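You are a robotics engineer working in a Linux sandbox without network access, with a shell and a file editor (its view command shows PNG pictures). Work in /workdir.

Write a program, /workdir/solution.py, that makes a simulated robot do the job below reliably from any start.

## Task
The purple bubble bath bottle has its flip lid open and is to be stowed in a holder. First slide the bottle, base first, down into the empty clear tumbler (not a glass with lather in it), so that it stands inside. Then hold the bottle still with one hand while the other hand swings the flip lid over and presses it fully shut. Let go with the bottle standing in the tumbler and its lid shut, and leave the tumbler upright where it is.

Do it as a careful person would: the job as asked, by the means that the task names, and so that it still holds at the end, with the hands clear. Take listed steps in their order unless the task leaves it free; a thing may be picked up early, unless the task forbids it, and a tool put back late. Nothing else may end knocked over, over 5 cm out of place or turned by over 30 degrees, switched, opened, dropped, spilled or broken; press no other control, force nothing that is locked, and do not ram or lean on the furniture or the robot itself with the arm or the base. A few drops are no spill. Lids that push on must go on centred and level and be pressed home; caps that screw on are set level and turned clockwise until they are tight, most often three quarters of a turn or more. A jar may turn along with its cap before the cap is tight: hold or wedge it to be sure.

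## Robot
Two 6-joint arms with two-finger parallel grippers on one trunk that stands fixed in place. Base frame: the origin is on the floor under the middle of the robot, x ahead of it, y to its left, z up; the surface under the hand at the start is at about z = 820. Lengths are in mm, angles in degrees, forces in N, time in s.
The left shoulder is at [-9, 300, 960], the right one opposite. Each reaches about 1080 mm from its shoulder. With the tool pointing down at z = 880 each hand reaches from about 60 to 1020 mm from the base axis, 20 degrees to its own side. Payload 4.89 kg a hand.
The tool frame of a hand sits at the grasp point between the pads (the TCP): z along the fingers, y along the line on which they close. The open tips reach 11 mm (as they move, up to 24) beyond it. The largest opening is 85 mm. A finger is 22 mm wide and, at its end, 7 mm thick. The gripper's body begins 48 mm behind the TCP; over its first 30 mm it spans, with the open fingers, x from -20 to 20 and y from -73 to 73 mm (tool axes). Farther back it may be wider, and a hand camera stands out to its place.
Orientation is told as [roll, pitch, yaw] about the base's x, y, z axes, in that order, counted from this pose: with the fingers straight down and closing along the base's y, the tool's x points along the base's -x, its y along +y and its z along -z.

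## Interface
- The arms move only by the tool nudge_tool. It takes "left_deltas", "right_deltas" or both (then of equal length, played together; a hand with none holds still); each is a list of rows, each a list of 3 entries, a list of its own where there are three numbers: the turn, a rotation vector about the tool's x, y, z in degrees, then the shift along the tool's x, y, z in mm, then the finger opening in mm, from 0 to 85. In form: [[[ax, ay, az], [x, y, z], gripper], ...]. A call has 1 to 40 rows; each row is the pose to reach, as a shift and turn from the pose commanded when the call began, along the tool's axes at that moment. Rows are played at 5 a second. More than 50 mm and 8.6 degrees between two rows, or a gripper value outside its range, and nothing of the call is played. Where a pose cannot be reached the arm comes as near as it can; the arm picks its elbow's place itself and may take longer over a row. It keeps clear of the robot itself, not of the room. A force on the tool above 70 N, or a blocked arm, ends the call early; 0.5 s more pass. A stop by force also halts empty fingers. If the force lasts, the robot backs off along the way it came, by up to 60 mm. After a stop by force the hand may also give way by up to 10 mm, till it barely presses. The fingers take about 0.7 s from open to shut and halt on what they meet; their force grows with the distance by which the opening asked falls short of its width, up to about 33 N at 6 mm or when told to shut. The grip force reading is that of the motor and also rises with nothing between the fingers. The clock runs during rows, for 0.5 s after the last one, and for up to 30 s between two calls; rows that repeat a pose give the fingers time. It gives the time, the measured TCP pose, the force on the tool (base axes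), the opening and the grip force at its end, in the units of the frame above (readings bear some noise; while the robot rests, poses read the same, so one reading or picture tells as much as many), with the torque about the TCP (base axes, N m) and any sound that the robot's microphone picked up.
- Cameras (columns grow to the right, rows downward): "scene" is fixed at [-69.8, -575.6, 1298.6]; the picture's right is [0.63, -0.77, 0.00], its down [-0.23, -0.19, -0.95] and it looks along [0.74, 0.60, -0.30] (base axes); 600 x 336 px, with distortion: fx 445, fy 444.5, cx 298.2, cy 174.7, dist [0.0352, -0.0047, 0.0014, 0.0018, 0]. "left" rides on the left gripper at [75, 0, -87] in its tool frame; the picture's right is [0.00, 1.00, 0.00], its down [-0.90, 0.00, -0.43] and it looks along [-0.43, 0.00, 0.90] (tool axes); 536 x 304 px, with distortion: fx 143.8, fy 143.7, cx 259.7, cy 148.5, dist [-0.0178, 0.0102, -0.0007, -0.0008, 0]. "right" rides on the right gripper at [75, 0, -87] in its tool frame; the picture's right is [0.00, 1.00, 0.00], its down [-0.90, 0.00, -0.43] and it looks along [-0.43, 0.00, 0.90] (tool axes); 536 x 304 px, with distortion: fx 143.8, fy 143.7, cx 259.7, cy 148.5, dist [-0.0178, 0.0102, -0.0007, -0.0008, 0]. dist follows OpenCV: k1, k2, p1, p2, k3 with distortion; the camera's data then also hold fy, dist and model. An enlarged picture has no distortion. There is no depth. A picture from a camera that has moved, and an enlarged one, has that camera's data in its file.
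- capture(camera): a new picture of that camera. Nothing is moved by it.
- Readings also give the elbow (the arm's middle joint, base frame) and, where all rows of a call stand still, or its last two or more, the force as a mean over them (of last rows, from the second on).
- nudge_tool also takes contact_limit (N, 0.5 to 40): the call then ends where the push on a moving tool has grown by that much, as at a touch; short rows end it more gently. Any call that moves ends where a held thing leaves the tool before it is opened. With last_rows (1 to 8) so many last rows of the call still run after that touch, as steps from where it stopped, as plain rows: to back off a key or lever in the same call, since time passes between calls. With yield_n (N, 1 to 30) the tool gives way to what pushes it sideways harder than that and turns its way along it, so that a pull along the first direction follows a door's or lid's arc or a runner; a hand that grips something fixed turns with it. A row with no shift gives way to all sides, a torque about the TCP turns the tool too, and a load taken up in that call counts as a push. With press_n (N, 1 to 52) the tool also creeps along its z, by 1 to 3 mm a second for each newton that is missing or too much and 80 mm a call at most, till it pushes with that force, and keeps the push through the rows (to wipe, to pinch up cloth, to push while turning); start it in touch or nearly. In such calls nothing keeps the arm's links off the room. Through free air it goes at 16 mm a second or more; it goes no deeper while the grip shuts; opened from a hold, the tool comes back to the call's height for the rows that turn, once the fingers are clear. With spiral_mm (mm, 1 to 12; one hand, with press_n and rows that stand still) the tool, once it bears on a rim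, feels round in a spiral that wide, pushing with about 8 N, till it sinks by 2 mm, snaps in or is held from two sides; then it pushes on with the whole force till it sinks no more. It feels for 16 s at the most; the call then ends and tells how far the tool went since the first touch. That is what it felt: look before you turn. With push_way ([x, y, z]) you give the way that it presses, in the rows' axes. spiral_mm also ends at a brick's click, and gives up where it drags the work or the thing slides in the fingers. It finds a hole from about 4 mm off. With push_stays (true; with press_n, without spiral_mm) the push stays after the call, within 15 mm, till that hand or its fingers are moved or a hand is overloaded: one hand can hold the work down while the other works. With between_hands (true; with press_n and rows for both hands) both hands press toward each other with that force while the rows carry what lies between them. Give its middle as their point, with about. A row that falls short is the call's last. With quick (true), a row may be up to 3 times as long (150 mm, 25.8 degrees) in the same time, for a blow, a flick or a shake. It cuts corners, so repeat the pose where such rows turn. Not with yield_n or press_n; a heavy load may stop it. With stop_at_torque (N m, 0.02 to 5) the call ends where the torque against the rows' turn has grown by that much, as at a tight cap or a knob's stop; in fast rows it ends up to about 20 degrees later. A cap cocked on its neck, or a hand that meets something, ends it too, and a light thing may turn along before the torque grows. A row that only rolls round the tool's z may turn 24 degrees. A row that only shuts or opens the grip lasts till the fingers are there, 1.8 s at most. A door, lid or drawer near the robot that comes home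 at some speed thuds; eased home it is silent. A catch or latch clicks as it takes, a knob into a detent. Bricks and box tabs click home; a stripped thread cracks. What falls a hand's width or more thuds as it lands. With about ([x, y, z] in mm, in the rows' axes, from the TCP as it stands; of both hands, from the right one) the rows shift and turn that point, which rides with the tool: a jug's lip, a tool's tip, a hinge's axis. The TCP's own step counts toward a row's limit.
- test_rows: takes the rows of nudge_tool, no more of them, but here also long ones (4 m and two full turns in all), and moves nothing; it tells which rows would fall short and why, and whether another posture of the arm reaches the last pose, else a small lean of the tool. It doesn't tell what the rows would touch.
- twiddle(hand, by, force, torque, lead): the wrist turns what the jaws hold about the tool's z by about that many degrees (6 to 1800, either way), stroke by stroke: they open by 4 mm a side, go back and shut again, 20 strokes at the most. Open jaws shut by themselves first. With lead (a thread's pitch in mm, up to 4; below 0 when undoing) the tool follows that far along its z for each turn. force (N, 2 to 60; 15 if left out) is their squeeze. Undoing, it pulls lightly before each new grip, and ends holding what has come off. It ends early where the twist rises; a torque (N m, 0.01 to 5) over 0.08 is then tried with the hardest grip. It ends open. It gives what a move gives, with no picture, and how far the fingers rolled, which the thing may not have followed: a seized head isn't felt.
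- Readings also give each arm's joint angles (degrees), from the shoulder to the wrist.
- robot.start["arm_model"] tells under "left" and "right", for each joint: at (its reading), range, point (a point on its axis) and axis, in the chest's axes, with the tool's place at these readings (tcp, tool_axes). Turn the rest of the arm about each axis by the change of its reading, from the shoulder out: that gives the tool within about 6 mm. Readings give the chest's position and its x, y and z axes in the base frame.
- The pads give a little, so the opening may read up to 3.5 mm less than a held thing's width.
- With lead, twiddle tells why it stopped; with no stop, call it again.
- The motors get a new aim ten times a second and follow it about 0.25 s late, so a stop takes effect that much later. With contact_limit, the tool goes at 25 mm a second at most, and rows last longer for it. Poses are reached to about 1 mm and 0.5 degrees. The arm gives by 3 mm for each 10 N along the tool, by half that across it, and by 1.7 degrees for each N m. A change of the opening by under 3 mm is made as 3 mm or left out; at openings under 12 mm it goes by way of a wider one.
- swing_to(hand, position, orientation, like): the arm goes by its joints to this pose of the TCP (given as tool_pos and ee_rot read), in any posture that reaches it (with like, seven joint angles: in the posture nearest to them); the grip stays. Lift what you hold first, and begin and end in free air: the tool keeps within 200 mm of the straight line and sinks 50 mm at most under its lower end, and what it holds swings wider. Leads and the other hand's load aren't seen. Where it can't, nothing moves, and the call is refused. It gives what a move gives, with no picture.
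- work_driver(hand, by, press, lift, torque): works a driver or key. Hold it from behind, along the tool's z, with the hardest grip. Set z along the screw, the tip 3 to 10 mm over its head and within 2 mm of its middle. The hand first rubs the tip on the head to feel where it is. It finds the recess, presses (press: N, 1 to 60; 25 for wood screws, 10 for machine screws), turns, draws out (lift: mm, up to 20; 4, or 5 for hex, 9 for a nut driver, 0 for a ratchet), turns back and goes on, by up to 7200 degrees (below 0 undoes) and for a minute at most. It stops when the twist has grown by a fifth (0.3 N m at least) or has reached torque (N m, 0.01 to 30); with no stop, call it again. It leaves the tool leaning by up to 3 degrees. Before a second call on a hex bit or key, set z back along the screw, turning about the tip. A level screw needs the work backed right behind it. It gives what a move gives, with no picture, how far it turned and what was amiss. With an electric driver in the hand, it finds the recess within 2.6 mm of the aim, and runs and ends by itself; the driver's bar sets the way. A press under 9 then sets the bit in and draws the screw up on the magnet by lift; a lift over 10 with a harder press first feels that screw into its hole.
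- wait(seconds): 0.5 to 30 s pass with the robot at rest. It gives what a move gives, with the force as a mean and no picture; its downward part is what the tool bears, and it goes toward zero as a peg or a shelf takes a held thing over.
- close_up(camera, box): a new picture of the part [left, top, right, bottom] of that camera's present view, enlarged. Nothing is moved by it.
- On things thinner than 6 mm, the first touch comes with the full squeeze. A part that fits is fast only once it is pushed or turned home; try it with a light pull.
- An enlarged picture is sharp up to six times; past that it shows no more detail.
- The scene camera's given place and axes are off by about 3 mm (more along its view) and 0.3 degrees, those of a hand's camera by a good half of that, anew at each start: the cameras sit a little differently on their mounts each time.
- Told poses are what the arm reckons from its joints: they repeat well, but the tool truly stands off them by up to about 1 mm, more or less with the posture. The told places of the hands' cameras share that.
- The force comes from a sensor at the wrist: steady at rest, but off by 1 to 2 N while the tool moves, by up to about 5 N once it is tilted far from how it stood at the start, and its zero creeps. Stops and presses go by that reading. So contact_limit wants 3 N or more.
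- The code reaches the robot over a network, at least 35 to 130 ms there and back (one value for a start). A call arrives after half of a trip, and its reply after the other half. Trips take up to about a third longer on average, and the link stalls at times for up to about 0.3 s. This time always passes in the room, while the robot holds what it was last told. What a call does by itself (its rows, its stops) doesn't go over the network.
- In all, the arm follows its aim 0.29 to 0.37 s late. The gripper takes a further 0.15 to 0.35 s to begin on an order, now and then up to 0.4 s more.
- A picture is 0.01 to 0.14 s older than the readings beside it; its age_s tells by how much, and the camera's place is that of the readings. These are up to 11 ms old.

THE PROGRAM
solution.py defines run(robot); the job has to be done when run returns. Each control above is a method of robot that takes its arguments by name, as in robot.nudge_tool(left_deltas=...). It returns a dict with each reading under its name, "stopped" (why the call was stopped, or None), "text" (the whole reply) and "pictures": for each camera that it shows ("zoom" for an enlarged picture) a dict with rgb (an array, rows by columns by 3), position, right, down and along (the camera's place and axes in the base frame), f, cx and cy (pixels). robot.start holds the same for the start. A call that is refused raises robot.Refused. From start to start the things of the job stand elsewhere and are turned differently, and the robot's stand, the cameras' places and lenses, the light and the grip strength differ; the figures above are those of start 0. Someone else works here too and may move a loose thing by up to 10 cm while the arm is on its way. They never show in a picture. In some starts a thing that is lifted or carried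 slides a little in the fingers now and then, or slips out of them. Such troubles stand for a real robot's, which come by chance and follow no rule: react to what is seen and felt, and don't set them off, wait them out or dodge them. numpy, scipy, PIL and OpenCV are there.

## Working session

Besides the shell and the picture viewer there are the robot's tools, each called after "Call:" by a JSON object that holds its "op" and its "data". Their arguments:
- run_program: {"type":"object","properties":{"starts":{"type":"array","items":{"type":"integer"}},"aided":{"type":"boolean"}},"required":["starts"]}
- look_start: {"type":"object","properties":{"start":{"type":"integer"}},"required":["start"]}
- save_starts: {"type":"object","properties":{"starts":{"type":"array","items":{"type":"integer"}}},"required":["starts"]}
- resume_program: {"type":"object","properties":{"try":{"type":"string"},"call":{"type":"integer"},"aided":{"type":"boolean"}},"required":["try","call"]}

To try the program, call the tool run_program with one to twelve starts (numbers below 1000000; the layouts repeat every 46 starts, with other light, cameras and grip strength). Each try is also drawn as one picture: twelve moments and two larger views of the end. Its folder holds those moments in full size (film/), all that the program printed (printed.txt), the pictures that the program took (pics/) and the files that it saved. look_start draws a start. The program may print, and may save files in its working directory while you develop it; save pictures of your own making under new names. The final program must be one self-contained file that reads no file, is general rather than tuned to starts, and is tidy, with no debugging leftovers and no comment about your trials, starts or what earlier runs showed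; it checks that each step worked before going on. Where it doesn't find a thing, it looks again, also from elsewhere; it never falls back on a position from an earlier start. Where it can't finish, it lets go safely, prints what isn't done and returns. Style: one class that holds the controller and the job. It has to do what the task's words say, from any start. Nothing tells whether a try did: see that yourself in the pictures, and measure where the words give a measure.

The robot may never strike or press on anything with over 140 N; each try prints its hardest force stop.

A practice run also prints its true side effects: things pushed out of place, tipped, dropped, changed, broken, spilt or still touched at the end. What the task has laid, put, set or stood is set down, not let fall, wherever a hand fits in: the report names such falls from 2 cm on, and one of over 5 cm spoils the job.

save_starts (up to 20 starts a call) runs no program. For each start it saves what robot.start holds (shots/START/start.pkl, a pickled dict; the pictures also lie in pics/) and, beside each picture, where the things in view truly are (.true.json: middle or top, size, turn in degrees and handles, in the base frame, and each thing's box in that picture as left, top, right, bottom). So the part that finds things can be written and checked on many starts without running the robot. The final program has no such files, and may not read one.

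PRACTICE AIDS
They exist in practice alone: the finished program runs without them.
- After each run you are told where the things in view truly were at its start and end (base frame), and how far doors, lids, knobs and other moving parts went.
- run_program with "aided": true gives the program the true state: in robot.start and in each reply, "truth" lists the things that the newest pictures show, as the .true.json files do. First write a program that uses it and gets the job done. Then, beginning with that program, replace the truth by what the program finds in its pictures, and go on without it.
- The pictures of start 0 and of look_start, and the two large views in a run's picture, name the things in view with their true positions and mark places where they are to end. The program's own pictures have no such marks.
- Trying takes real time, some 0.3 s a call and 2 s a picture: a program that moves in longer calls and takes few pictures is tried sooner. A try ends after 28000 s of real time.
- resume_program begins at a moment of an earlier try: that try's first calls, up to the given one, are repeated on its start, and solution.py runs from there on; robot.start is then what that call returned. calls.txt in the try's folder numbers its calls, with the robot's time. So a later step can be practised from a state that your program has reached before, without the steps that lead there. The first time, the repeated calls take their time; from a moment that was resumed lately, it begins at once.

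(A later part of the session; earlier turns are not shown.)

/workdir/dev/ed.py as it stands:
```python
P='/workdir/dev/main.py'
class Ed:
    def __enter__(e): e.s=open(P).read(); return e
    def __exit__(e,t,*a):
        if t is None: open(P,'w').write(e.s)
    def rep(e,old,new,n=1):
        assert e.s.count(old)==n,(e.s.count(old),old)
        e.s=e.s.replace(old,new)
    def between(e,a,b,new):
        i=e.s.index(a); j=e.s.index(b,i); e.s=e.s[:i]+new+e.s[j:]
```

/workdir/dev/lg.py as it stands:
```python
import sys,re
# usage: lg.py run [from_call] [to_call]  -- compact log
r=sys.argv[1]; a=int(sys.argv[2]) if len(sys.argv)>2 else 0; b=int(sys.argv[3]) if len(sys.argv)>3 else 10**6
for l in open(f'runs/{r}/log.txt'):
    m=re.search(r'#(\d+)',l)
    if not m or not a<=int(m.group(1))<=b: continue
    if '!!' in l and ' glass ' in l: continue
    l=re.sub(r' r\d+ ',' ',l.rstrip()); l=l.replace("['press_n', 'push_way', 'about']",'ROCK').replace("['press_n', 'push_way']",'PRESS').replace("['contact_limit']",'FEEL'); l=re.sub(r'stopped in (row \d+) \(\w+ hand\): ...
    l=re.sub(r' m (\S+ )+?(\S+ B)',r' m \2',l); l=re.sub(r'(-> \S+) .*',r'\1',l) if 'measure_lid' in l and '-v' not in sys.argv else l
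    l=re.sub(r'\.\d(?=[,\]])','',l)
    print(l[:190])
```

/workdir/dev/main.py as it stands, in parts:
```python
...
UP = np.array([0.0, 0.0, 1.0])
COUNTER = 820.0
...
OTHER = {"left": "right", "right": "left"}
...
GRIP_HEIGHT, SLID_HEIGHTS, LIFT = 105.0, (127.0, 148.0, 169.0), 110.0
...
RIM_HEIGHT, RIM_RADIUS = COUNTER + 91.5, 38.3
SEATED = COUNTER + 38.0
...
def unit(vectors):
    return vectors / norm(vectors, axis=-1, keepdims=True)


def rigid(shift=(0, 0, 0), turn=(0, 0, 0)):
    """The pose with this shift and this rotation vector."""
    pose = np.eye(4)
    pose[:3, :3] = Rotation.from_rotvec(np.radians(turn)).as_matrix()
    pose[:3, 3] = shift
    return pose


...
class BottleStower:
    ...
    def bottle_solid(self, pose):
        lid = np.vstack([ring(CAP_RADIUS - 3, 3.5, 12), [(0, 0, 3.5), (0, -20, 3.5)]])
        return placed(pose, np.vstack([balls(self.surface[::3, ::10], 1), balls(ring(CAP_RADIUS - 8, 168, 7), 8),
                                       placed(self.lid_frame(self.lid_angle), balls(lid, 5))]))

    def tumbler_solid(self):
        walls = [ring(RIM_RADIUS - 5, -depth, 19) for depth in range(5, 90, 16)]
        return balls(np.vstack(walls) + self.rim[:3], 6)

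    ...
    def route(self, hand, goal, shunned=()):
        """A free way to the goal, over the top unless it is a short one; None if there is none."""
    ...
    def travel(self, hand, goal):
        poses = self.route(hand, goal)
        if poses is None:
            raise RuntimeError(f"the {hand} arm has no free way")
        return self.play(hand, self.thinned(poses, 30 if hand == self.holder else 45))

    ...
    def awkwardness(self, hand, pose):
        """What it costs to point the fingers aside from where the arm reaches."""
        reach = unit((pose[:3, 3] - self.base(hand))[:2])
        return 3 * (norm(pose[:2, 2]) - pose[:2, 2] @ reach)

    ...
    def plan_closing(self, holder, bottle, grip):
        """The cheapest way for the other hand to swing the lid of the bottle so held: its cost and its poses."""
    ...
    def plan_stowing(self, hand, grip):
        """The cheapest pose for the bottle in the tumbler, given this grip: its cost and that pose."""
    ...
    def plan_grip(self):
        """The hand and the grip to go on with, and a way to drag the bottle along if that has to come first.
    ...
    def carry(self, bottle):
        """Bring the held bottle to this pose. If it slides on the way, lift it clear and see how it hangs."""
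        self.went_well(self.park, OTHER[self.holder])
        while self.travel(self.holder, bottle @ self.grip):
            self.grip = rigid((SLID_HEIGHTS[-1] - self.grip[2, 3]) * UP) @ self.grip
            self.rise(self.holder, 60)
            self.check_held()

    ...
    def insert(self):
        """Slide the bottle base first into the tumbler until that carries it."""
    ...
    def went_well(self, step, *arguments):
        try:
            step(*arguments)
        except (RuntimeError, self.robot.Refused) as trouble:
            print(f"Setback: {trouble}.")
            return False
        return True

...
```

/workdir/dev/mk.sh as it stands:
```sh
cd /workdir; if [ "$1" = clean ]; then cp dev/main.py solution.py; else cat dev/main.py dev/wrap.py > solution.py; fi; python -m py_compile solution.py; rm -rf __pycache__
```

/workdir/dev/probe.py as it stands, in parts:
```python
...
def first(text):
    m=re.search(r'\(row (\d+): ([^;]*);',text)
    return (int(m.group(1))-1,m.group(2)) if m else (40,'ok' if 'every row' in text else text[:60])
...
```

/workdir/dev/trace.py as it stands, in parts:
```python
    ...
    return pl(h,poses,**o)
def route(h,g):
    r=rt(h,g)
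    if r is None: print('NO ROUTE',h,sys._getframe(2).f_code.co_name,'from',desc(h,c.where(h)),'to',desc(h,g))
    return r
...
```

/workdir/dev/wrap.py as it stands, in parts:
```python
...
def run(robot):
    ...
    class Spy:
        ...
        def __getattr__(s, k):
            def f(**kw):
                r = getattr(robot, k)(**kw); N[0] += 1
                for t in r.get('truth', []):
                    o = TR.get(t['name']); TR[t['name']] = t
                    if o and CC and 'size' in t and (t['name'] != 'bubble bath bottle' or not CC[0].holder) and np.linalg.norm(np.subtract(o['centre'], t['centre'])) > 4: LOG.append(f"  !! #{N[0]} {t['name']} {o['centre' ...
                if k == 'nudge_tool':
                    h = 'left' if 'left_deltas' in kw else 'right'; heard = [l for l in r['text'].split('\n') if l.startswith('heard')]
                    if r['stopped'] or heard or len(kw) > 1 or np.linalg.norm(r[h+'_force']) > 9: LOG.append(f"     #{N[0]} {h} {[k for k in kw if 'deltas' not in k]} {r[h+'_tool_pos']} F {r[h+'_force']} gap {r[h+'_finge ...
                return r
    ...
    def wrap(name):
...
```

```bash
cd /workdir && sed -i 's/def route(h,g):/def route(h,g,*a):/; s/r=rt(h,g)/r=rt(h,g,*a)/; s/if r is None: print/if r is None and sys._getframe(1).f_code.co_name!="watch": print/' dev/trace.py; python dev/trace.py 169 1 | head -12 & python dev/trace.py 161 2 > /tmp/a.txt; wait; grep -v "right" /tmp/a.txt | cut -c1-250
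```

```text
  left watch 10 [ 317  542 1104] b-15 d42  arms 307fore-upper own 102 clut 199 lee 148
  right watch 27 [ 493  339 1107] b114 d29  arms 70wrist-elbow own 109 clut 206 lee 199
PLAN right 0 35 allow 0 
  left park 10 [ 330  340 1310] b26 d90  arms 193hand-hand own 84 clut 433 lee 287
  right close_on 8 [ 383  428 1064] b72 d35  arms 72wrist-hand own 90 clut 269 lee 165
  left watch 9 [ 364  545 1113] b-30 d56  arms 36upper-wrist own 100 clut 202 lee 124
  right close_on 6 [389 447 977] b72 d35  arms 45wrist-upper own 90 clut 218 lee 164
  right close_on 6 [411 513 928] b72 d35  arms 46wrist-upper own 90 clut 150 lee 162
  right rise 8 [ 411  513 1038] b72 d35  arms 30hand-hand own 90 clut 189 lee 162
NO ROUTE left park from [ 364  545 1113] b-30 d56  arms 30hand-hand own 100 clut 202 lee 124 to [ 330  340 1310] b0 d90  arms 59hand-wrist own 84 clut 433 lee 287
Setback: the left arm has no free way.
  right carry 16 [ 393  234 1074] b84 d35  arms 115hand-upper own 100 clut 278 lee 193
  left watch 11 [ 428  583 1104] b24 d42  arms 217elbow-elbow own 97 clut 98 lee 272
PLAN left 0 46 allow 6 
  left close_on 24 [ 595  602 1064] b166 d46  arms 460upper-upper own 70 clut 56 lee 188
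  left close_on 6 [578 607 990] b166 d46  arms 88elbow-wrist own 70 clut 11 lee 186
  left close_on 6 [521 622 929] b166 d46  arms 107wrist-hand own 69 clut -2 lee 179
  left rise 8 [ 521  622 1039] b166 d46  arms 105hand-hand own 69 clut 61 lee 179
NO ROUTE left carry from [ 521  622 1039] b166 d46  arms 465upper-upper own 69 clut 61 lee 179 to [ 347  380 1075] b-84 d46  arms 262elbow-elbow own 98 clut 155 lee 277
Setback: the left arm has no free way.
  left carry 2 [ 521  622 1039] b166 d46  arms 465upper-upper own 69 clut 61 lee 179
  left lower 37 [521 622 859] b166 d46  arms 465upper-upper own 69 clut -18 lee 179
  left back_out 7 [585 605 997] b166 d46  arms 461upper-upper own 70 clut 19 lee 186
  left went_well 6 [ 585  605 1130] b166 d46  arms 461upper-upper own 70 clut 102 lee 186
  left park 32 [ 330  340 1310] b-75 d90  arms 288elbow-elbow own 84 clut 390 lee 392
  left watch 11 [ 428  583 1104] b24 d42  arms 217elbow-elbow own 97 clut 98 lee 272
PLAN left 0 46 allow 6 
  left close_on 24 [ 595  602 1064] b166 d46  arms 460upper-upper own 70 clut 56 lee 188
  left close_on 6 [578 607 990] b166 d46  arms 88elbow-wrist own 70 clut 11 lee 186
  left close_on 6 [521 622 929] b166 d46  arms 107wrist-hand own 69 clut -2 lee 179
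  left rise 8 [ 521  622 1039] b166 d46  arms 105hand-hand own 69 clut 61 lee 179
NO ROUTE left carry from [ 521  622 1039] b166 d46  arms 465upper-upper own 69 clut 61 lee 179 to [ 347  380 1075] b-84 d46  arms 262elbow-elbow own 98 clut 155 lee 277
Setback: the left arm has no free way.
  left carry 2 [ 521  622 1039] b166 d46  arms 465upper-upper own 69 clut 61 lee 179
  left lower 37 [521 622 859] b166 d46  arms 465upper-upper own 69 clut -18 lee 179
  left back_out 7 [585 605 997] b166 d46  arms 461upper-upper own 70 clut 19 lee 186
  left went_well 6 [ 585  605 1130] b166 d46  arms 461upper-upper own 70 clut 102 lee 186
  left park 32 [ 330  340 1310] b-78 d90  arms 288elbow-elbow own 84 clut 390 lee 392
Not done: the bottle is not known to stand in the tumbler.
Not done: the lid is not known to be pressed shut.
```

```bash
cd /workdir && cat > /tmp/e3.py <<'EOF'
import sys; sys.path.insert(0,'/workdir/dev')
from ed import Ed
with Ed() as e:
    e.rep('''        things = [busy, self.tumbler_solid(), self.bottle_solid(self.bottle)]
''','''        things = [busy, self.tumbler_solid()]
        things += [self.bottle_solid(rigid(rise * UP) @ self.bottle) for rise in (-LIFT, 0, LIFT)]
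''')
    e.rep('''self.route(hand, pose, [busy + (0, 0, 0, 10)]) and self.route(hand, pose):
                self.travel(hand, pose)
''','''self.route(hand, pose, [np.vstack(things) + (0, 0, 0, 10)]) and self.route(hand, pose):
                self.travel(hand, pose)
''')
    e.rep('''        ways = [[rigid(base,''','''        level = abs(first[2, :3] @ turn) > max(30, 0.96 * norm(turn))
        ways = [[rigid(base,''')
    e.rep('''for way_round in ([turn] if norm(turn) < 120 else [turn, turn - 360 * unit(turn)])]''',
          '''for way_round in ([turn, turn - 360 * unit(turn)] if level else [turn])]''')
    e.rep('''        """Poses on a way that swings about the arm's base, which keeps an upright load upright."""''',
          '''        """Poses on a way that swings about the arm's base, which keeps an upright load upright.

        A level turn goes the long way round where the joints do not allow the short one.
        """''')
    e.rep('''            closing = self.plan_closing(hand, bottle, grip)[0]
''','''            if self.holder and not self.route(hand, rigid(HOVER * UP) @ bottle @ grip):
                continue
            closing = self.plan_closing(hand, bottle, grip)[0]
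''')
    e.rep('''SEATED = COUNTER + 38.0
''','''SEATED, HOVER = COUNTER + 38.0, 108.5
''')
    e.rep('''        hand, target = self.holder, self.plan_stowing(self.holder, self.grip)[1]
''','''        self.went_well(self.park, OTHER[self.holder])
        hand, target = self.holder, self.plan_stowing(self.holder, self.grip)[1]
''')
    e.rep('''        self.carry(rigid((RIM_HEIGHT + 55 - SEATED) * UP) @ target)
''','''        self.carry(rigid(HOVER * UP) @ target)
''')
    e.rep('''        self.went_well(self.park, OTHER[self.holder])
        while self.travel''','''        while self.travel''')
    e.rep('''> 40:
            height = LIFT
''','''> 40:
            self.went_well(self.park, OTHER[hand])
            height = LIFT
''')
    e.rep('''                options += [(cost + self.awkwardness(hand, tool) + abs(dip - 35) / 12 + 4 * (bearing % 180 > 0),
                             hand, grip) for hand, cost in costs.items() if np.isfinite(cost)]
''','''                own = abs(dip - 35) / 12 + 4 * (bearing % 180 > 0)
                options += [(own + cost + self.awkwardness(hand, tool) + self.distrust(hand, grip), hand, grip)
                            for hand, cost in costs.items() if np.isfinite(cost)]
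''')
    e.rep('''    def in_tumbler(self, bottle):''','''    def distrust(self, hand, grip):
        """What it costs to come from a side that has been tried more than once already."""
        tries = sum(hand == taker and way @ grip[:3, 2] > 0.8 for taker, way in self.tried)
        return 8 * max(0, tries - 1)

    def in_tumbler(self, bottle):''')
    e.rep('''            hand, grip, way = self.plan_grip()
''','''            hand, grip, way = self.plan_grip()
            self.tried.append((hand, grip[:3, 2]))
''')
    e.rep('''        self.first_place = self.picked_at = None
''','''        self.tried = []
        self.first_place = self.picked_at = None
''')
EOF
python /tmp/e3.py && (timeout 570 python dev/dry.py l 39 180 114 > /tmp/a.txt & timeout 570 python dev/dry.py l 169 13 136 161; wait; cat /tmp/a.txt)
```

```text
OK   169 st 30 mv 1 B [412 517] 72 T [393 238] rows 450 (24, 'arms travel/watch') [] [] 17s
OK   13 st 30 mv 2 B [419 447] 28 T [368 246] rows 676 (45, 'arms slide/swing_lid') [] [('the bottle has slid too far in the f', 1)] 70s
OK   136 st 33 mv 0 B [541 617] -59 T [347 377] rows 586 (-5, 'clutter slide/close_on') [] [] 17s
OK   161 st 33 mv 1 B [517 622] 166 T [347 377] rows 702 (-2, 'clutter slide/close_on') [] [] 37s
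OK   39 st 33 mv 1 B [537 653] 86 T [347 377] rows 897 (0, 'clutter slide/close_on') [] [('the bottle has slid too far in the f', 1)] 10s
OK   180 st 8 mv 1 B [367 478] -51 T [427 398] rows 595 (27, 'arms slide/swing_lid') [] [] 40s
OK   114 st 5 mv 2 B [370 469] -141 T [367 212] rows 478 (27, 'arms slide/swing_lid') [] [] 104s
```

```bash
cd /workdir && python - <<'EOF'
import sys; sys.path.insert(0,'/workdir/dev')
from ed import Ed
with Ed() as e:
    e.rep('''        """What it costs to come from a side that has been tried more than once already."""''','''        """What it costs to come from a side that has been tried several times already."""''')
    e.rep('return 8 * max(0, tries - 1)','return 5 * max(0, tries - 2)')
s=open('dev/wrap.py').read()
s=s.replace("if o and CC and 'size' in t and","if o and CC and 'size' in t and t['name'] != 'glass' and")
open('dev/wrap.py','w').write(s)
EOF
sh dev/mk.sh && cp dev/main.py dev/main_033.py && (nohup nice python dev/dry.py 0 400 > /tmp/dry_a.txt 2>&1 &)
```

```text
(no output)
```

Call:
{"op": "run_program", "data": {"starts": [73,79,54,76,51,60,50,65,69,77], "aided": true}}

```text
start 73: the program ran to its end; ended at 232 s after 112 calls; force stops 0; side effects: none; picture: runs/033_start73/film.png
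truly, at the start (base frame, mm): bubble bath bottle middle [526.0, 555.0, 908.0], turned 75.0 degrees; spare tumbler middle [481.0, 150.0, 866.0], turned -152.0 degrees; bubble bath bottle flip lid middle [497.0, 563.0, 1014.0], turned to 110.0 degrees (shut 0.0, open 150.0); lid middle [430.0, 638.0, 964.0], turned -90.0 degrees; white lid middle [685.0, 495.0, 1030.0], turned -60.0 degrees; deodorant can middle [430.0, 638.0, 897.0], turned -90.0 degrees
truly, at the end (base frame, mm): bubble bath bottle middle [484.0, 148.0, 943.0], turned 0.0 degrees; spare tumbler middle [480.0, 149.0, 866.0], turned -148.0 degrees; bubble bath bottle flip lid middle [488.0, 146.0, 1036.0], turned to -0.0 degrees (shut 0.0, open 150.0)
truly, parts that move: bubble bath bottle flip lid turns from 0 (shut) to 150 (open) degrees: 110 at the start, -0 to 110.4 on the way, -0 at the end; dish soap pump slides from 0 (shut) to 15 (open) mm: -0 at the start, -0 to -0 on the way, -0 at the end; foam soap pump slides from 0 (shut) to 15 (open) mm: -0 at the start, -0 to -0 on the way, -0 at the end; tap lever turns from 0 (shut) to 25 (open) degrees: -0 at the start, -0 to -0 on the way, -0 at the end; temperature lever turns from -45 (shut) to 45 (open) degrees: -3 at the start, -3 to -3 on the way, -3 at the end; socket lid turns from 0 (shut) to 100 (open) degrees: -0 at the start, -0 to -0 on the way, -0 at the end; brown hair clip wing turns from 0 (shut) to 50 (open) degrees: -0 at the start, -0 to -0 on the way, -0 at the end; hair dryer switch slides from 0 (shut) to 22 (open) mm: -0 at the start, -0 to -0 on the way, -0 at the end
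Done: the bottle stands in the tumbler with its lid shut.

start 79: the program ran to its end; ended at 224 s after 114 calls; force stops 0; side effects: none; picture: runs/033_start79/film.png
truly, at the start (base frame, mm): bubble bath bottle middle [539.0, 613.0, 908.0], turned 38.0 degrees; spare tumbler middle [349.0, 377.0, 866.0], turned -88.0 degrees; bubble bath bottle flip lid middle [521.0, 636.0, 1014.0], turned to 110.0 degrees (shut 0.0, open 150.0); lid middle [430.0, 628.0, 964.0], turned -90.0 degrees; deodorant can middle [430.0, 628.0, 897.0], turned -90.0 degrees; white lid middle [685.0, 495.0, 1030.0], turned -60.0 degrees; water bottle middle [685.0, 495.0, 926.0], turned -60.0 degrees
truly, at the end (base frame, mm): bubble bath bottle middle [350.0, 378.0, 944.0], turned -162.0 degrees; spare tumbler middle [349.0, 376.0, 866.0], turned -92.0 degrees; bubble bath bottle flip lid middle [351.0, 382.0, 1036.0], turned to -0.0 degrees (shut 0.0, open 150.0)
truly, parts that move: bubble bath bottle flip lid turns from 0 (shut) to 150 (open) degrees: 110 at the start, -0 to 110.4 on the way, -0 at the end; dish soap pump slides from 0 (shut) to 15 (open) mm: -0 at the start, -0 to -0 on the way, -0 at the end; foam soap pump slides from 0 (shut) to 15 (open) mm: -0 at the start, -0 to -0 on the way, -0 at the end; tap lever turns from 0 (shut) to 25 (open) degrees: -0 at the start, -0 to -0 on the way, -0 at the end; temperature lever turns from -45 (shut) to 45 (open) degrees: -3 at the start, -3 to -3 on the way, -3 at the end; socket lid turns from 0 (shut) to 100 (open) degrees: -0 at the start, -0 to -0 on the way, -0 at the end; hair dryer switch slides from 0 (shut) to 22 (open) mm: -0 at the start, -0 to -0 on the way, -0 at the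 end; brown hair clip wing turns from 0 (shut) to 50 (open) degrees: -0 at the start, -0 to -0 on the way, -0 at the end
Done: the bottle stands in the tumbler with its lid shut.

start 54: the program ran to its end; ended at 201 s after 108 calls; force stops 0; side effects: none; picture: runs/033_start54/film.png
truly, at the start (base frame, mm): bubble bath bottle middle [573.0, 330.0, 908.0], turned -177.0 degrees; spare tumbler middle [430.0, 405.0, 866.0], turned -159.0 degrees; bubble bath bottle flip lid middle [575.0, 300.0, 1014.0], turned to 110.0 degrees (shut 0.0, open 150.0); lid middle [430.0, 661.0, 964.0], turned -90.0 degrees; white lid middle [685.0, 495.0, 1030.0], turned -60.0 degrees; deodorant can middle [430.0, 661.0, 897.0], turned -90.0 degrees; water bottle middle [685.0, 495.0, 926.0], turned -60.0 degrees; dish soap pump middle [773.0, 549.0, 991.0], slid to -0.0 (shut 0.0, open 15.0)
truly, at the end (base frame, mm): bubble bath bottle middle [431.0, 405.0, 943.0], turned -145.0 degrees; spare tumbler middle [430.0, 404.0, 866.0], turned -161.0 degrees; bubble bath bottle flip lid middle [432.0, 407.0, 1036.0], turned to -0.0 degrees (shut 0.0, open 150.0)
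truly, parts that move: bubble bath bottle flip lid turns from 0 (shut) to 150 (open) degrees: 110 at the start, -0 to 110.3 on the way, -0 at the end; dish soap pump slides from 0 (shut) to 15 (open) mm: -0 at the start, -0 to -0 on the way, -0 at the end; foam soap pump slides from 0 (shut) to 15 (open) mm: -0 at the start, -0 to -0 on the way, -0 at the end; tap lever turns from 0 (shut) to 25 (open) degrees: -0 at the start, -0 to -0 on the way, -0 at the end; temperature lever turns from -45 (shut) to 45 (open) degrees: -3 at the start, -3 to -3 on the way, -3 at the end; socket lid turns from 0 (shut) to 100 (open) degrees: -0 at the start, -0 to -0 on the way, -0 at the end; brown hair clip wing turns from 0 (shut) to 50 (open) degrees: -0 at the start, -0 to -0 on the way, -0 at the end; top right drawer slides from 0 (shut) to 380 (open) mm: 0 at the start, 0 to 0 on the way, 0 at the end
Done: the bottle stands in the tumbler with its lid shut.

start 76: the program ran to its end; ended at 191 s after 109 calls; force stops 0; side effects: none; picture: runs/033_start76/film.png
truly, at the start (base frame, mm): bubble bath bottle middle [420.0, 445.0, 908.0], turned 127.0 degrees; spare tumbler middle [394.0, 237.0, 866.0], turned -138.0 degrees; bubble bath bottle flip lid middle [396.0, 427.0, 1014.0], turned to 110.0 degrees (shut 0.0, open 150.0); white lid middle [685.0, 495.0, 1030.0], turned -60.0 degrees; lid middle [348.0, 750.0, 964.0], turned -90.0 degrees; deodorant can middle [348.0, 750.0, 897.0], turned -90.0 degrees; water bottle middle [685.0, 495.0, 926.0], turned -60.0 degrees; dish soap pump middle [773.0, 549.0, 991.0], slid to -0.0 (shut 0.0, open 15.0)
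truly, at the end (base frame, mm): bubble bath bottle middle [398.0, 243.0, 942.0], turned 61.0 degrees; spare tumbler middle [394.0, 237.0, 866.0], turned -137.0 degrees; bubble bath bottle flip lid middle [403.0, 251.0, 1034.0], turned to -0.0 degrees (shut 0.0, open 150.0)
truly, parts that move: bubble bath bottle flip lid turns from 0 (shut) to 150 (open) degrees: 110 at the start, -0 to 110.3 on the way, -0 at the end; dish soap pump slides from 0 (shut) to 15 (open) mm: -0 at the start, -0 to -0 on the way, -0 at the end; foam soap pump slides from 0 (shut) to 15 (open) mm: -0 at the start, -0 to -0 on the way, -0 at the end; tap lever turns from 0 (shut) to 25 (open) degrees: -0 at the start, -0 to -0 on the way, -0 at the end; temperature lever turns from -45 (shut) to 45 (open) degrees: -3 at the start, -3 to -3 on the way, -3 at the end; socket lid turns from 0 (shut) to 100 (open) degrees: -0 at the start, -0 to -0 on the way, -0 at the end; top right drawer slides from 0 (shut) to 380 (open) mm: 0 at the start, 0 to 0 on the way, 0 at the end
Done: the bottle stands in the tumbler with its lid shut.

start 51: the program ran to its end; ended at 445 s after 236 calls; force stops 0; side effects: none; picture: runs/033_start51/film.png
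truly, at the start (base frame, mm): bubble bath bottle middle [372.0, 472.0, 908.0], turned -45.0 degrees; spare tumbler middle [354.0, 284.0, 866.0], turned -100.0 degrees; bubble bath bottle flip lid middle [393.0, 493.0, 1014.0], turned to 110.0 degrees (shut 0.0, open 150.0); lid middle [395.0, 750.0, 964.0], turned -90.0 degrees; white lid middle [685.0, 495.0, 1030.0], turned -60.0 degrees; deodorant can middle [395.0, 750.0, 897.0], turned -90.0 degrees
truly, at the end (base frame, mm): bubble bath bottle middle [352.0, 287.0, 944.0], turned -108.0 degrees; spare tumbler middle [353.0, 285.0, 866.0], turned -100.0 degrees; bubble bath bottle flip lid middle [351.0, 289.0, 1037.0], turned to -0.0 degrees (shut 0.0, open 150.0)
truly, parts that move: bubble bath bottle flip lid turns from 0 (shut) to 150 (open) degrees: 110 at the start, -0 to 110.7 on the way, -0 at the end; dish soap pump slides from 0 (shut) to 15 (open) mm: -0 at the start, -0 to -0 on the way, -0 at the end; foam soap pump slides from 0 (shut) to 15 (open) mm: -0 at the start, -0 to -0 on the way, -0 at the end; tap lever turns from 0 (shut) to 25 (open) degrees: -0 at the start, -0 to -0 on the way, -0 at the end; temperature lever turns from -45 (shut) to 45 (open) degrees: -3 at the start, -3 to -3 on the way, -3 at the end; socket lid turns from 0 (shut) to 100 (open) degrees: -0 at the start, -0 to -0 on the way, -0 at the end; top right drawer slides from 0 (shut) to 380 (open) mm: 0 at the start, 0 to 0 on the way, 0 at the end
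Setback: the left arm fell short of its aim.
Setback: the left arm fell short of its aim.
Done: the bottle stands in the tumbler with its lid shut.

start 60: the program ran to its end; ended at 389 s after 193 calls; force stops 0; side effects: none; picture: runs/033_start60/film.png
truly, at the start (base frame, mm): bubble bath bottle middle [735.0, -98.0, 908.0], turned -109.0 degrees; spare tumbler middle [409.0, -253.0, 866.0], turned -116.0 degrees; bubble bath bottle flip lid middle [763.0, -108.0, 1014.0], turned to 110.0 degrees (shut 0.0, open 150.0); white lid middle [870.0, -170.0, 1030.0], turned -105.0 degrees
truly, at the end (base frame, mm): bubble bath bottle middle [410.0, -254.0, 942.0], turned -156.0 degrees; spare tumbler middle [409.0, -252.0, 866.0], turned -113.0 degrees; bubble bath bottle flip lid middle [411.0, -255.0, 1035.0], turned to -0.0 degrees (shut 0.0, open 150.0)
truly, parts that move: bubble bath bottle flip lid turns from 0 (shut) to 150 (open) degrees: 110 at the start, 0 to 110 on the way, -0 at the end; wall cabinet mirror door turns from 0 (shut) to 105 (open) degrees: 0 at the start, 0 to 0 on the way, 0 at the end; dish soap pump slides from 0 (shut) to 15 (open) mm: -0 at the start, -0 to -0 on the way, -0 at the end; top right drawer slides from 0 (shut) to 380 (open) mm: 0 at the start, 0 to 0 on the way, 0 at the end; brown hair clip wing turns from 0 (shut) to 50 (open) degrees: -0 at the start, -0 to -0 on the way, -0 at the end; hair dryer switch slides from 0 (shut) to 22 (open) mm: -0 at the start, -0 to -0 on the way, -0 at the end
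Setback: the bottle is not in the hand.
Done: the bottle stands in the tumbler with its lid shut.

start 50: the program ran to its end; ended at 193 s after 113 calls; force stops 0; side effects: none; picture: runs/033_start50/film.png
truly, at the start (base frame, mm): bubble bath bottle middle [689.0, -155.0, 908.0], turned 141.0 degrees; spare tumbler middle [390.0, -420.0, 866.0], turned 16.0 degrees; bubble bath bottle flip lid middle [670.0, -178.0, 1014.0], turned to 110.0 degrees (shut 0.0, open 150.0); lid middle [738.0, 60.0, 964.0], turned -135.0 degrees
truly, at the end (base frame, mm): bubble bath bottle middle [392.0, -422.0, 943.0], turned 108.0 degrees; spare tumbler middle [391.0, -421.0, 866.0], turned 14.0 degrees; bubble bath bottle flip lid middle [393.0, -424.0, 1036.0], turned to -0.0 degrees (shut 0.0, open 150.0)
truly, parts that move: bubble bath bottle flip lid turns from 0 (shut) to 150 (open) degrees: 110 at the start, -0 to 110.3 on the way, -0 at the end; wall cabinet mirror door turns from 0 (shut) to 105 (open) degrees: 0 at the start, 0 to 0 on the way, 0 at the end; dish soap pump slides from 0 (shut) to 15 (open) mm: -0 at the start, -0 to -0 on the way, -0 at the end; top right drawer slides from 0 (shut) to 380 (open) mm: 0 at the start, 0 to 0 on the way, 0 at the end; brown hair clip wing turns from 0 (shut) to 50 (open) degrees: -0 at the start, -0 to -0 on the way, -0 at the end; tap lever turns from 0 (shut) to 25 (open) degrees: -0 at the start, -0 to -0 on the way, -0 at the end; drain stopper turns from 0 (shut) to 90 (open) degrees: 90 at the start, 90 to 90 on the way, 90 at the end
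Done: the bottle stands in the tumbler with its lid shut.

start 65: the program ran to its end; ended at 218 s after 112 calls; force stops 0; side effects: none; picture: runs/033_start65/film.png
truly, at the start (base frame, mm): bubble bath bottle middle [653.0, -86.0, 908.0], turned -99.0 degrees; spare tumbler middle [767.0, 0.0, 866.0], turned 129.0 degrees; bubble bath bottle flip lid middle [682.0, -90.0, 1014.0], turned to 110.0 degrees (shut 0.0, open 150.0); lid middle [812.0, 248.0, 964.0], turned -135.0 degrees; white lid middle [870.0, -170.0, 1030.0], turned -105.0 degrees; deodorant can middle [812.0, 248.0, 897.0], turned -135.0 degrees; tap lever middle [682.0, -744.0, 970.0], turned to -0.0 degrees (shut 0.0, open 25.0)
truly, at the end (base frame, mm): bubble bath bottle middle [767.0, 2.0, 942.0], turned -108.0 degrees; spare tumbler middle [766.0, -1.0, 866.0], turned 131.0 degrees; bubble bath bottle flip lid middle [769.0, 6.0, 1035.0], turned to -0.0 degrees (shut 0.0, open 150.0)
truly, parts that move: bubble bath bottle flip lid turns from 0 (shut) to 150 (open) degrees: 110 at the start, -0 to 110.4 on the way, -0 at the end; tap lever turns from 0 (shut) to 25 (open) degrees: -0 at the start, -0 to -0 on the way, -0 at the end; wall cabinet mirror door turns from 0 (shut) to 105 (open) degrees: 0 at the start, 0 to 0 on the way, 0 at the end; dish soap pump slides from 0 (shut) to 15 (open) mm: -0 at the start, -0 to -0 on the way, -0 at the end; top right drawer slides from 0 (shut) to 380 (open) mm: 0 at the start, 0 to 0 on the way, 0 at the end; brown hair clip wing turns from 0 (shut) to 50 (open) degrees: -0 at the start, -0 to -0 on the way, -0 at the end; hair dryer switch slides from 0 (shut) to 22 (open) mm: -0 at the start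, -0 to -0 on the way, -0 at the end
Done: the bottle stands in the tumbler with its lid shut.

start 69: the program ran to its end; ended at 991 s after 495 calls; force stops 0; side effects: none; picture: runs/033_start69/film.png
truly, at the start (base frame, mm): bubble bath bottle middle [844.0, 231.0, 908.0], turned 63.0 degrees; spare tumbler middle [740.0, -113.0, 866.0], turned 50.0 degrees; bubble bath bottle flip lid middle [818.0, 244.0, 1014.0], turned to 110.0 degrees (shut 0.0, open 150.0); wall cabinet mirror door middle [762.0, 634.0, 1429.0], turned to 0.0 degrees (shut 0.0, open 105.0); white lid middle [870.0, -170.0, 1030.0], turned -105.0 degrees
truly, at the end (base frame, mm): bubble bath bottle middle [740.0, -114.0, 944.0], turned -109.0 degrees; spare tumbler middle [740.0, -113.0, 866.0], turned 52.0 degrees; bubble bath bottle flip lid middle [740.0, -116.0, 1036.0], turned to -0.0 degrees (shut 0.0, open 150.0)
truly, parts that move: bubble bath bottle flip lid turns from 0 (shut) to 150 (open) degrees: 110 at the start, 0 to 110 on the way, -0 at the end; wall cabinet mirror door turns from 0 (shut) to 105 (open) degrees: 0 at the start, 0 to 0 on the way, -0 at the end; dish soap pump slides from 0 (shut) to 15 (open) mm: -0 at the start, -0 to -0 on the way, -0 at the end; top left drawer slides from 0 (shut) to 380 (open) mm: 0 at the start, 0 to 0 on the way, 0 at the end; top right drawer slides from 0 (shut) to 380 (open) mm: 0 at the start, 0 to 0 on the way, 0 at the end; middle left drawer slides from 0 (shut) to 380 (open) mm: 0 at the start, 0 to 0 on the way, 0 at the end; brown hair clip wing turns from 0 (shut) to 50 (open) degrees: -0 at the start, -0 to -0 on the way, -0 at the end
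Setback: the bottle is not in the hand.
Setback: the left arm was stopped: stopped in row 17 (left hand): the arm was blocked (forearm on something outside); the commanded pose is now the measured one.
Setback: there is no room to stow the bottle with this grip.
Setback: the bottle cannot be made out in the hand.
Setback: there is no room to stow the bottle with this grip.
Setback: the bottle has slid too far in the fingers.
Done: the bottle stands in the tumbler with its lid shut.

start 77: the program ran to its end; ended at 220 s after 111 calls; force stops 0; side effects: none; picture: runs/033_start77/film.png
truly, at the start (base frame, mm): bubble bath bottle middle [910.0, 267.0, 908.0], turned -142.0 degrees; spare tumbler middle [689.0, 13.0, 866.0], turned -65.0 degrees; bubble bath bottle flip lid middle [928.0, 243.0, 1014.0], turned to 110.0 degrees (shut 0.0, open 150.0); wall cabinet mirror door middle [762.0, 634.0, 1429.0], turned to 0.0 degrees (shut 0.0, open 105.0)
truly, at the end (base frame, mm): bubble bath bottle middle [688.0, 12.0, 945.0], turned 169.0 degrees; spare tumbler middle [687.0, 13.0, 866.0], turned -69.0 degrees; bubble bath bottle flip lid middle [688.0, 12.0, 1037.0], turned to -0.0 degrees (shut 0.0, open 150.0)
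truly, parts that move: bubble bath bottle flip lid turns from 0 (shut) to 150 (open) degrees: 110 at the start, -0 to 110.3 on the way, -0 at the end; wall cabinet mirror door turns from 0 (shut) to 105 (open) degrees: 0 at the start, 0 to 0 on the way, 0 at the end; dish soap pump slides from 0 (shut) to 15 (open) mm: -0 at the start, -0 to -0 on the way, -0 at the end; top left drawer slides from 0 (shut) to 380 (open) mm: 0 at the start, 0 to 0 on the way, 0 at the end; top right drawer slides from 0 (shut) to 380 (open) mm: 0 at the start, 0 to 0 on the way, 0 at the end
Done: the bottle stands in the tumbler with its lid shut.
```

```bash
cd /workdir; python dev/lg.py 033_start51 40 240 | grep -v "check_bottle\|measure_lid\|find_\|clear_hands" | cut -c1-150 | head -24; echo; python dev/lg.py 033_start69 40 500 | grep -v "check_bottle\|measure_lid\|find_t\|clear_hands\|attempt" | cut -c1-165 | head -56
```

```text
#45 t87 plan_grip right bearing 180 dip 22 cost 2.7 allow 0 h 107 drag None
#61 t123 close_on B [374, 471, 819] yaw -46 tilt 0.3 err [1, -1, -1] -1 ttilt 1 Terr [-1, -1] lid 110/110 grip [4, 0, 106] gap 40.5
#65 t125 check_held m 0.57 B [374, 473, 896] yaw -45 tilt 0.7 err [2, -0, 0] -1 ttilt 0 Terr [-1, -1] lid 110/110 grip [5, -1, 139] gap 40.5
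#71 t144 check_held m 0.58/0.51 B [349, 272, 954] yaw -108 tilt 2.8 err [-1, -2, -2] 1 ttilt 2 Terr [-1, -1] lid 110/110 grip [1, 0, 151] gap 37.7
#75 t146 check_held m 0.63/0.51 B [350, 286, 926] yaw -108 tilt 0.1 err [-1, -1, -1] 1 ttilt 1 Terr [-3, 1] lid 110/110 grip [2, 0, 150] gap 37.7
#79 t149 check_held m 0.61/0.50 B [352, 285, 925] yaw -108 tilt 0.2 err [-1, -0, -0] 1 ttilt 1 Terr [-2, 0] lid 110/111 grip [2, 0, 150] gap 37.7
     #80 right FEEL [352, 282, 1012] F [2, 7, -4] gap 37.7 stopped in row 16 (right hand): the force on the tool changed by as much as []
#83 t154 check_held m 0.53/0.62 B [352, 285, 863] yaw -108 tilt 0.5 err [-0, 0, -0] 1 ttilt 0 Terr [-2, -0] lid 110/111 grip [3, 1, 149] gap 37.7
     #84 right ROCK [351, 281, 1007] F [1, 5, 16] gap 37.7  []
     #85 right ROCK [352, 282, 1006] F [2, 8, 16] gap 37.7  []
     #86 right ROCK [351, 284, 1005] F [2, 7, 16] gap 37.7  []
#86 t168 seat B [352, 286, 855] yaw -108 tilt 0.5 err [-0, 1, 0] -0 ttilt 1 Terr [0, -0] lid 110/111 grip [3, 1, 149] gap 37.7
#89 t168 check_held m 0.52 B [352, 284, 855] yaw -108 tilt 1.1 err [-0, 0, 0] -0 ttilt 1 Terr [0, -0] lid 110/111 grip [3, 0, 149] gap 37.7
#91 t175 let_go B [352, 284, 855] yaw -108 tilt 1.1 err [-0, 0, 0] -0 ttilt 1 Terr [0, -0] lid 110/111
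#94 t175 plan_grip right bearing 180 dip 22 cost 1.1 allow 0 h 107 drag None
#97 t186 close_on B [352, 284, 855] yaw -108 tilt 1.4 err [0, 0, 0] -0 ttilt 1 Terr [0, -0] lid 110/111
#97 t186 attempt B [352, 284, 855] yaw -108 tilt 1.4 err [0, 0, 0] -0 ttilt 1 Terr [0, -0] lid 110/111
#142 t269 plan_grip right bearing 180 dip 22 cost 1.1 allow 0 h 107 drag None
#146 t280 close_on B [354, 285, 854] yaw -108 tilt 0.9 err [2, 0, -1] 0 ttilt 1 Terr [-1, -0] lid 110/111
#146 t280 attempt B [354, 285, 854] yaw -108 tilt 0.9 err [2, 0, -1] 0 ttilt 1 Terr [-1, -0] lid 110/111
#191 t369 plan_grip left bearing 0 dip 35 cost 3.9 allow 0 h 108 drag None
#210 t403 close_on B [351, 285, 855] yaw -108 tilt 1.1 err [-0, 0, -0] -0 ttilt 1 Terr [-1, -1] lid 110/111 grip [-3, 1, 107] gap 40.7
#210 t403 seat B [351, 285, 855] yaw -108 tilt 1.1 err [-0, 0, -0] -0 ttilt 1 Terr [-1, -1] lid 110/111 grip [-3, 1, 107] gap 40.7
#213 t403 check_held m 0.52 B [352, 286, 856] yaw -108 tilt 1.4 err [-0, 1, -0] 0 ttilt 1 Terr [-1, -1] lid 110/111 grip [-3, 1, 106] gap 40.7

#45 t83 plan_grip right bearing 0 dip 35 cost 2.7 allow 0 h 108 drag None
#62 t134 close_on B [844, 229, 819] yaw 63 tilt 0.1 err [-0, -0, -0] 0 ttilt 0 Terr [-1, -1] lid 110/110 grip [-3, -0, 108] gap 40.7
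#66 t136 check_held m 0.57 B [844, 230, 930] yaw 65 tilt 0.7 err [0, -0, 1] 2 ttilt 0 Terr [-1, -1] lid 110/110 grip [-3, 0, 106] gap 40.7
     #69 right [] [814, 70, 1080] F [-1, 0, -0] gap 29.5 stopped in row 13 (right hand): the held thing left the tool; the commanded ['heard: click']
#70 t150 check_held m  Terr [-1, -1] lid 110/0
#106 t193 find_bottle m 0.53 B [797, 148, 832] yaw -32 tilt 91.1 err [5, 2, -9] -0 ttilt 90 Terr [-1, -1] lid 110/0
#111 t235 plan_grip left bearing 90 dip 22 cost 6.8 allow 0 h 107 drag None
     #115 left [] [847, 277, 955] F [0, -0, -0] gap 0.0 stopped in row 17 (left hand): the arm was blocked (forearm on something ou []
#115 t249 close_on B [790, 150, 841] yaw -32 tilt 90.5 err [-1, 4, -0] -0 ttilt 90 Terr [-1, -1] lid 15/0
#151 t291 find_bottle m 0.55 B [797, 148, 833] yaw -33 tilt 91.0 err [5, 2, -9] -1 ttilt 90 Terr [-1, -1] lid 15/0
#156 t333 plan_grip left bearing 90 dip 10 cost 7.1 allow 0 h 106 drag None
#172 t362 close_on B [791, 146, 840] yaw -32 tilt 90.7 err [-0, 0, -1] -0 ttilt 90 Terr [-1, -1] lid 0/0 grip [-0, -4, 105] gap 66.2
     #173 left [] [847, 235, 916] F [0, -0, 0] gap 43.2 stopped in row 6 (left hand): the held thing left the tool; the commanded p []
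#176 t364 check_held m 0.25 B [775, 125, 973] yaw -33 tilt 119.6 err [-18, -35, 88] -2 ttilt 90 Terr [-1, -1] lid 0/0 grip [-1, -15, 142] gap 43.2
#215 t418 find_bottle m 0.49 B [796, 152, 833] yaw -31 tilt 91.1 err [4, 3, -9] 0 ttilt 90 Terr [-1, -1] lid 0/0
#220 t460 plan_grip left bearing 90 dip 10 cost 7.4 allow 0 h 106 drag None
#236 t492 close_on B [791, 150, 841] yaw -31 tilt 90.9 err [-0, 0, -1] -0 ttilt 90 Terr [-1, -1] lid 0/0 grip [-0, -6, 105] gap 66.2
     #237 left [] [845, 240, 953] F [0, 0, -0] gap 46.4 stopped in row 9 (left hand): the held thing left the tool; the commanded p []
#240 t494 check_held m 0.23 B [790, 149, 949] yaw -31 tilt 90.9 err [-16, -12, 106] 4 ttilt 90 Terr [-1, -1] lid 0/0 grip [-0, -6, 105] gap 46.4
     #246 left FEEL [832, 229, 928] F [1, -2, -1] gap 0.0  []
     #247 left FEEL [832, 229, 874] F [1, -2, -0] gap 0.0 stopped in row 14 (left hand): the force on the tool changed by as much as  []
#247 t525 set_down B [837, 226, 768] yaw -121 tilt 0.3 err [-14, -11, 14] -86 ttilt 90 Terr [-1, -1] lid 0/0 grip [-0, -6, 105] gap 0.0
  !! #248 bubble bath bottle [852, 238, 841] -35.0 -> [852, 247, 841] -34.0 tilt 90
#249 t530 let_go B [837, 226, 768] yaw -121 tilt 0.3 err [-14, -20, 14] -87 ttilt 90 Terr [-1, -1] lid 0/0
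#286 t575 find_bottle m 0.50 B [809, 178, 830] yaw -34 tilt 90.3 err [6, 3, -11] -0 ttilt 90 Terr [-1, -1] lid 0/0
#291 t617 plan_grip left bearing 90 dip 10 cost 12.3 allow 0 h 106 drag None
#307 t649 close_on B [802, 175, 840] yaw -34 tilt 90.3 err [-0, 1, -0] -0 ttilt 90 Terr [-1, -1] lid 0/0 grip [0, -2, 105] gap 66.2
#311 t652 check_held m 0.67 B [808, 180, 906] yaw -34 tilt 68.1 err [-1, -0, -0] 0 ttilt 68 Terr [-1, -1] lid 0/-0 grip [0, -6, 108] gap 66.2
     #316 left FEEL [848, 245, 984] F [-0, -0, 1] gap 37.4 stopped in row 12 (left hand): the held thing left the tool; the commanded  []
#316 t673 set_down B [853, 250, 875] yaw -49 tilt 0.2 err [-10, -7, 54] 1 ttilt 6 Terr [-1, -1] lid 0/-0 grip [0, -6, 108] gap 37.4
  !! #317 bubble bath bottle [863, 258, 909] -50.0 -> [857, 253, 908] -50.0 tilt 1
#318 t677 let_go B [853, 250, 875] yaw -49 tilt 0.2 err [-2, -1, 55] 1 ttilt 0 Terr [-1, -1] lid 0/-0
#355 t723 find_bottle m 0.49 B [855, 251, 819] yaw -51 tilt 0.3 err [0, -0, -1] -1 ttilt 0 Terr [-1, -1] lid 0/-0
#361 t764 plan_grip right bearing 90 dip 35 cost 6.7 allow 0 h 108 drag None
#378 t787 close_on B [855, 251, 819] yaw -51 tilt 0.4 err [-0, 0, -0] -0 ttilt 0 Terr [-1, -1] lid 0/-0 grip [1, -3, 107] gap 66.2
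     #379 right [] [853, 249, 1004] F [-0, -1, 0] gap 40.0 stopped in row 6 (right hand): the held thing left the tool; the commanded  []
#382 t789 check_held m 0.63 B [860, 247, 820] yaw -51 tilt 2.0 err [0, 0, 0] -0 ttilt 2 Terr [-1, -1] lid 0/-0 grip [0, -5, 183] gap 40.0
#384 t795 let_go B [860, 247, 820] yaw -51 tilt 2.0 err [-0, 2, 0] -0 ttilt 0 Terr [-1, -1] lid 0/-0
#423 t845 find_bottle m 0.47 B [858, 247, 819] yaw -52 tilt 0.4 err [-1, -0, -0] -1 ttilt 0 Terr [-1, -1] lid 0/-0
#429 t884 plan_grip right bearing 90 dip 35 cost 6.7 allow 0 h 108 drag None
#446 t908 close_on B [860, 247, 819] yaw -52 tilt 0.4 err [-0, 0, -0] -1 ttilt 0 Terr [-1, -1] lid 0/-0 grip [-0, -3, 107] gap 66.2
#450 t911 check_held m 0.66 B [860, 247, 930] yaw -50 tilt 0.4 err [-0, 0, 1] 1 ttilt 0 Terr [-1, -1] lid 0/-0 grip [0, -3, 106] gap 66.2
#457 t930 check_held m 0.60/0.67 B [738, -116, 966] yaw -108 tilt 1.1 err [0, -0, 0] 1 ttilt 0 Terr [-1, -1] lid 0/-0 grip [-0, -5, 106] gap 66.2
#461 t933 check_held m 0.62/0.79 B [738, -114, 926] yaw -108 tilt 1.9 err [0, -1, 0] 1 ttilt 2 Terr [-0, -2] lid 0/-0 grip [-0, -8, 106] gap 66.2
#465 t935 check_held m 0.62/0.79 B [739, -114, 925] yaw -108 tilt 0.1 err [0, -1, 1] 1 ttilt 1 Terr [-1, -1] lid 0/-0 grip [-0, -8, 106] gap 66.2
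     #466 right FEEL [731, -111, 969] F [0, -0, -4] gap 66.2 stopped in row 16 (right hand): the force on the tool changed by as much as []
#469 t940 check_held m 0.52/0.73 B [739, -114, 863] yaw -108 tilt 0.1 err [-0, -0, 0] 1 ttilt 1 Terr [-1, -1] lid 0/-0 grip [-0, -8, 106] gap 66.2
     #470 right ROCK [731, -111, 965] F [-0, -1, 15] gap 66.2  []
     #471 right ROCK [732, -110, 963] F [0, -2, 15] gap 65.9  []
     #472 right ROCK [733, -111, 962] F [0, -0, 15] gap 65.9  []
#472 t954 seat B [740, -113, 856] yaw -109 tilt 0.3 err [-0, -0, -0] 0 ttilt 1 Terr [-0, -0] lid 0/-0 grip [-0, -8, 106] gap 65.9
#475 t954 check_held m 0.51 B [739, -113, 857] yaw -109 tilt 1.0 err [-0, 0, 1] 0 ttilt 1 Terr [-0, -0] lid 0/-0 grip [-0, -8, 104] gap 65.9
#475 t954 open_lid B [739, -113, 857] yaw -109 tilt 1.0 err [-0, 0, 1] 0 ttilt 1 Terr [-0, -0] lid 0/-0 grip [-0, -8, 104] gap 65.9
#479 t960 check_held m 0.47 B [738, -112, 857] yaw -109 tilt 1.1 err [-0, 0, 1] -0 ttilt 1 Terr [-0, -0] lid 0/-0 grip [0, -7, 105] gap 65.9
     #481 left FEEL [735, -110, 1065] F [0, -1, 0] gap 0.0 row 7 []
     #482 left PRESS [734, -110, 1065] F [0, -1, 14] gap 0.0  []
```

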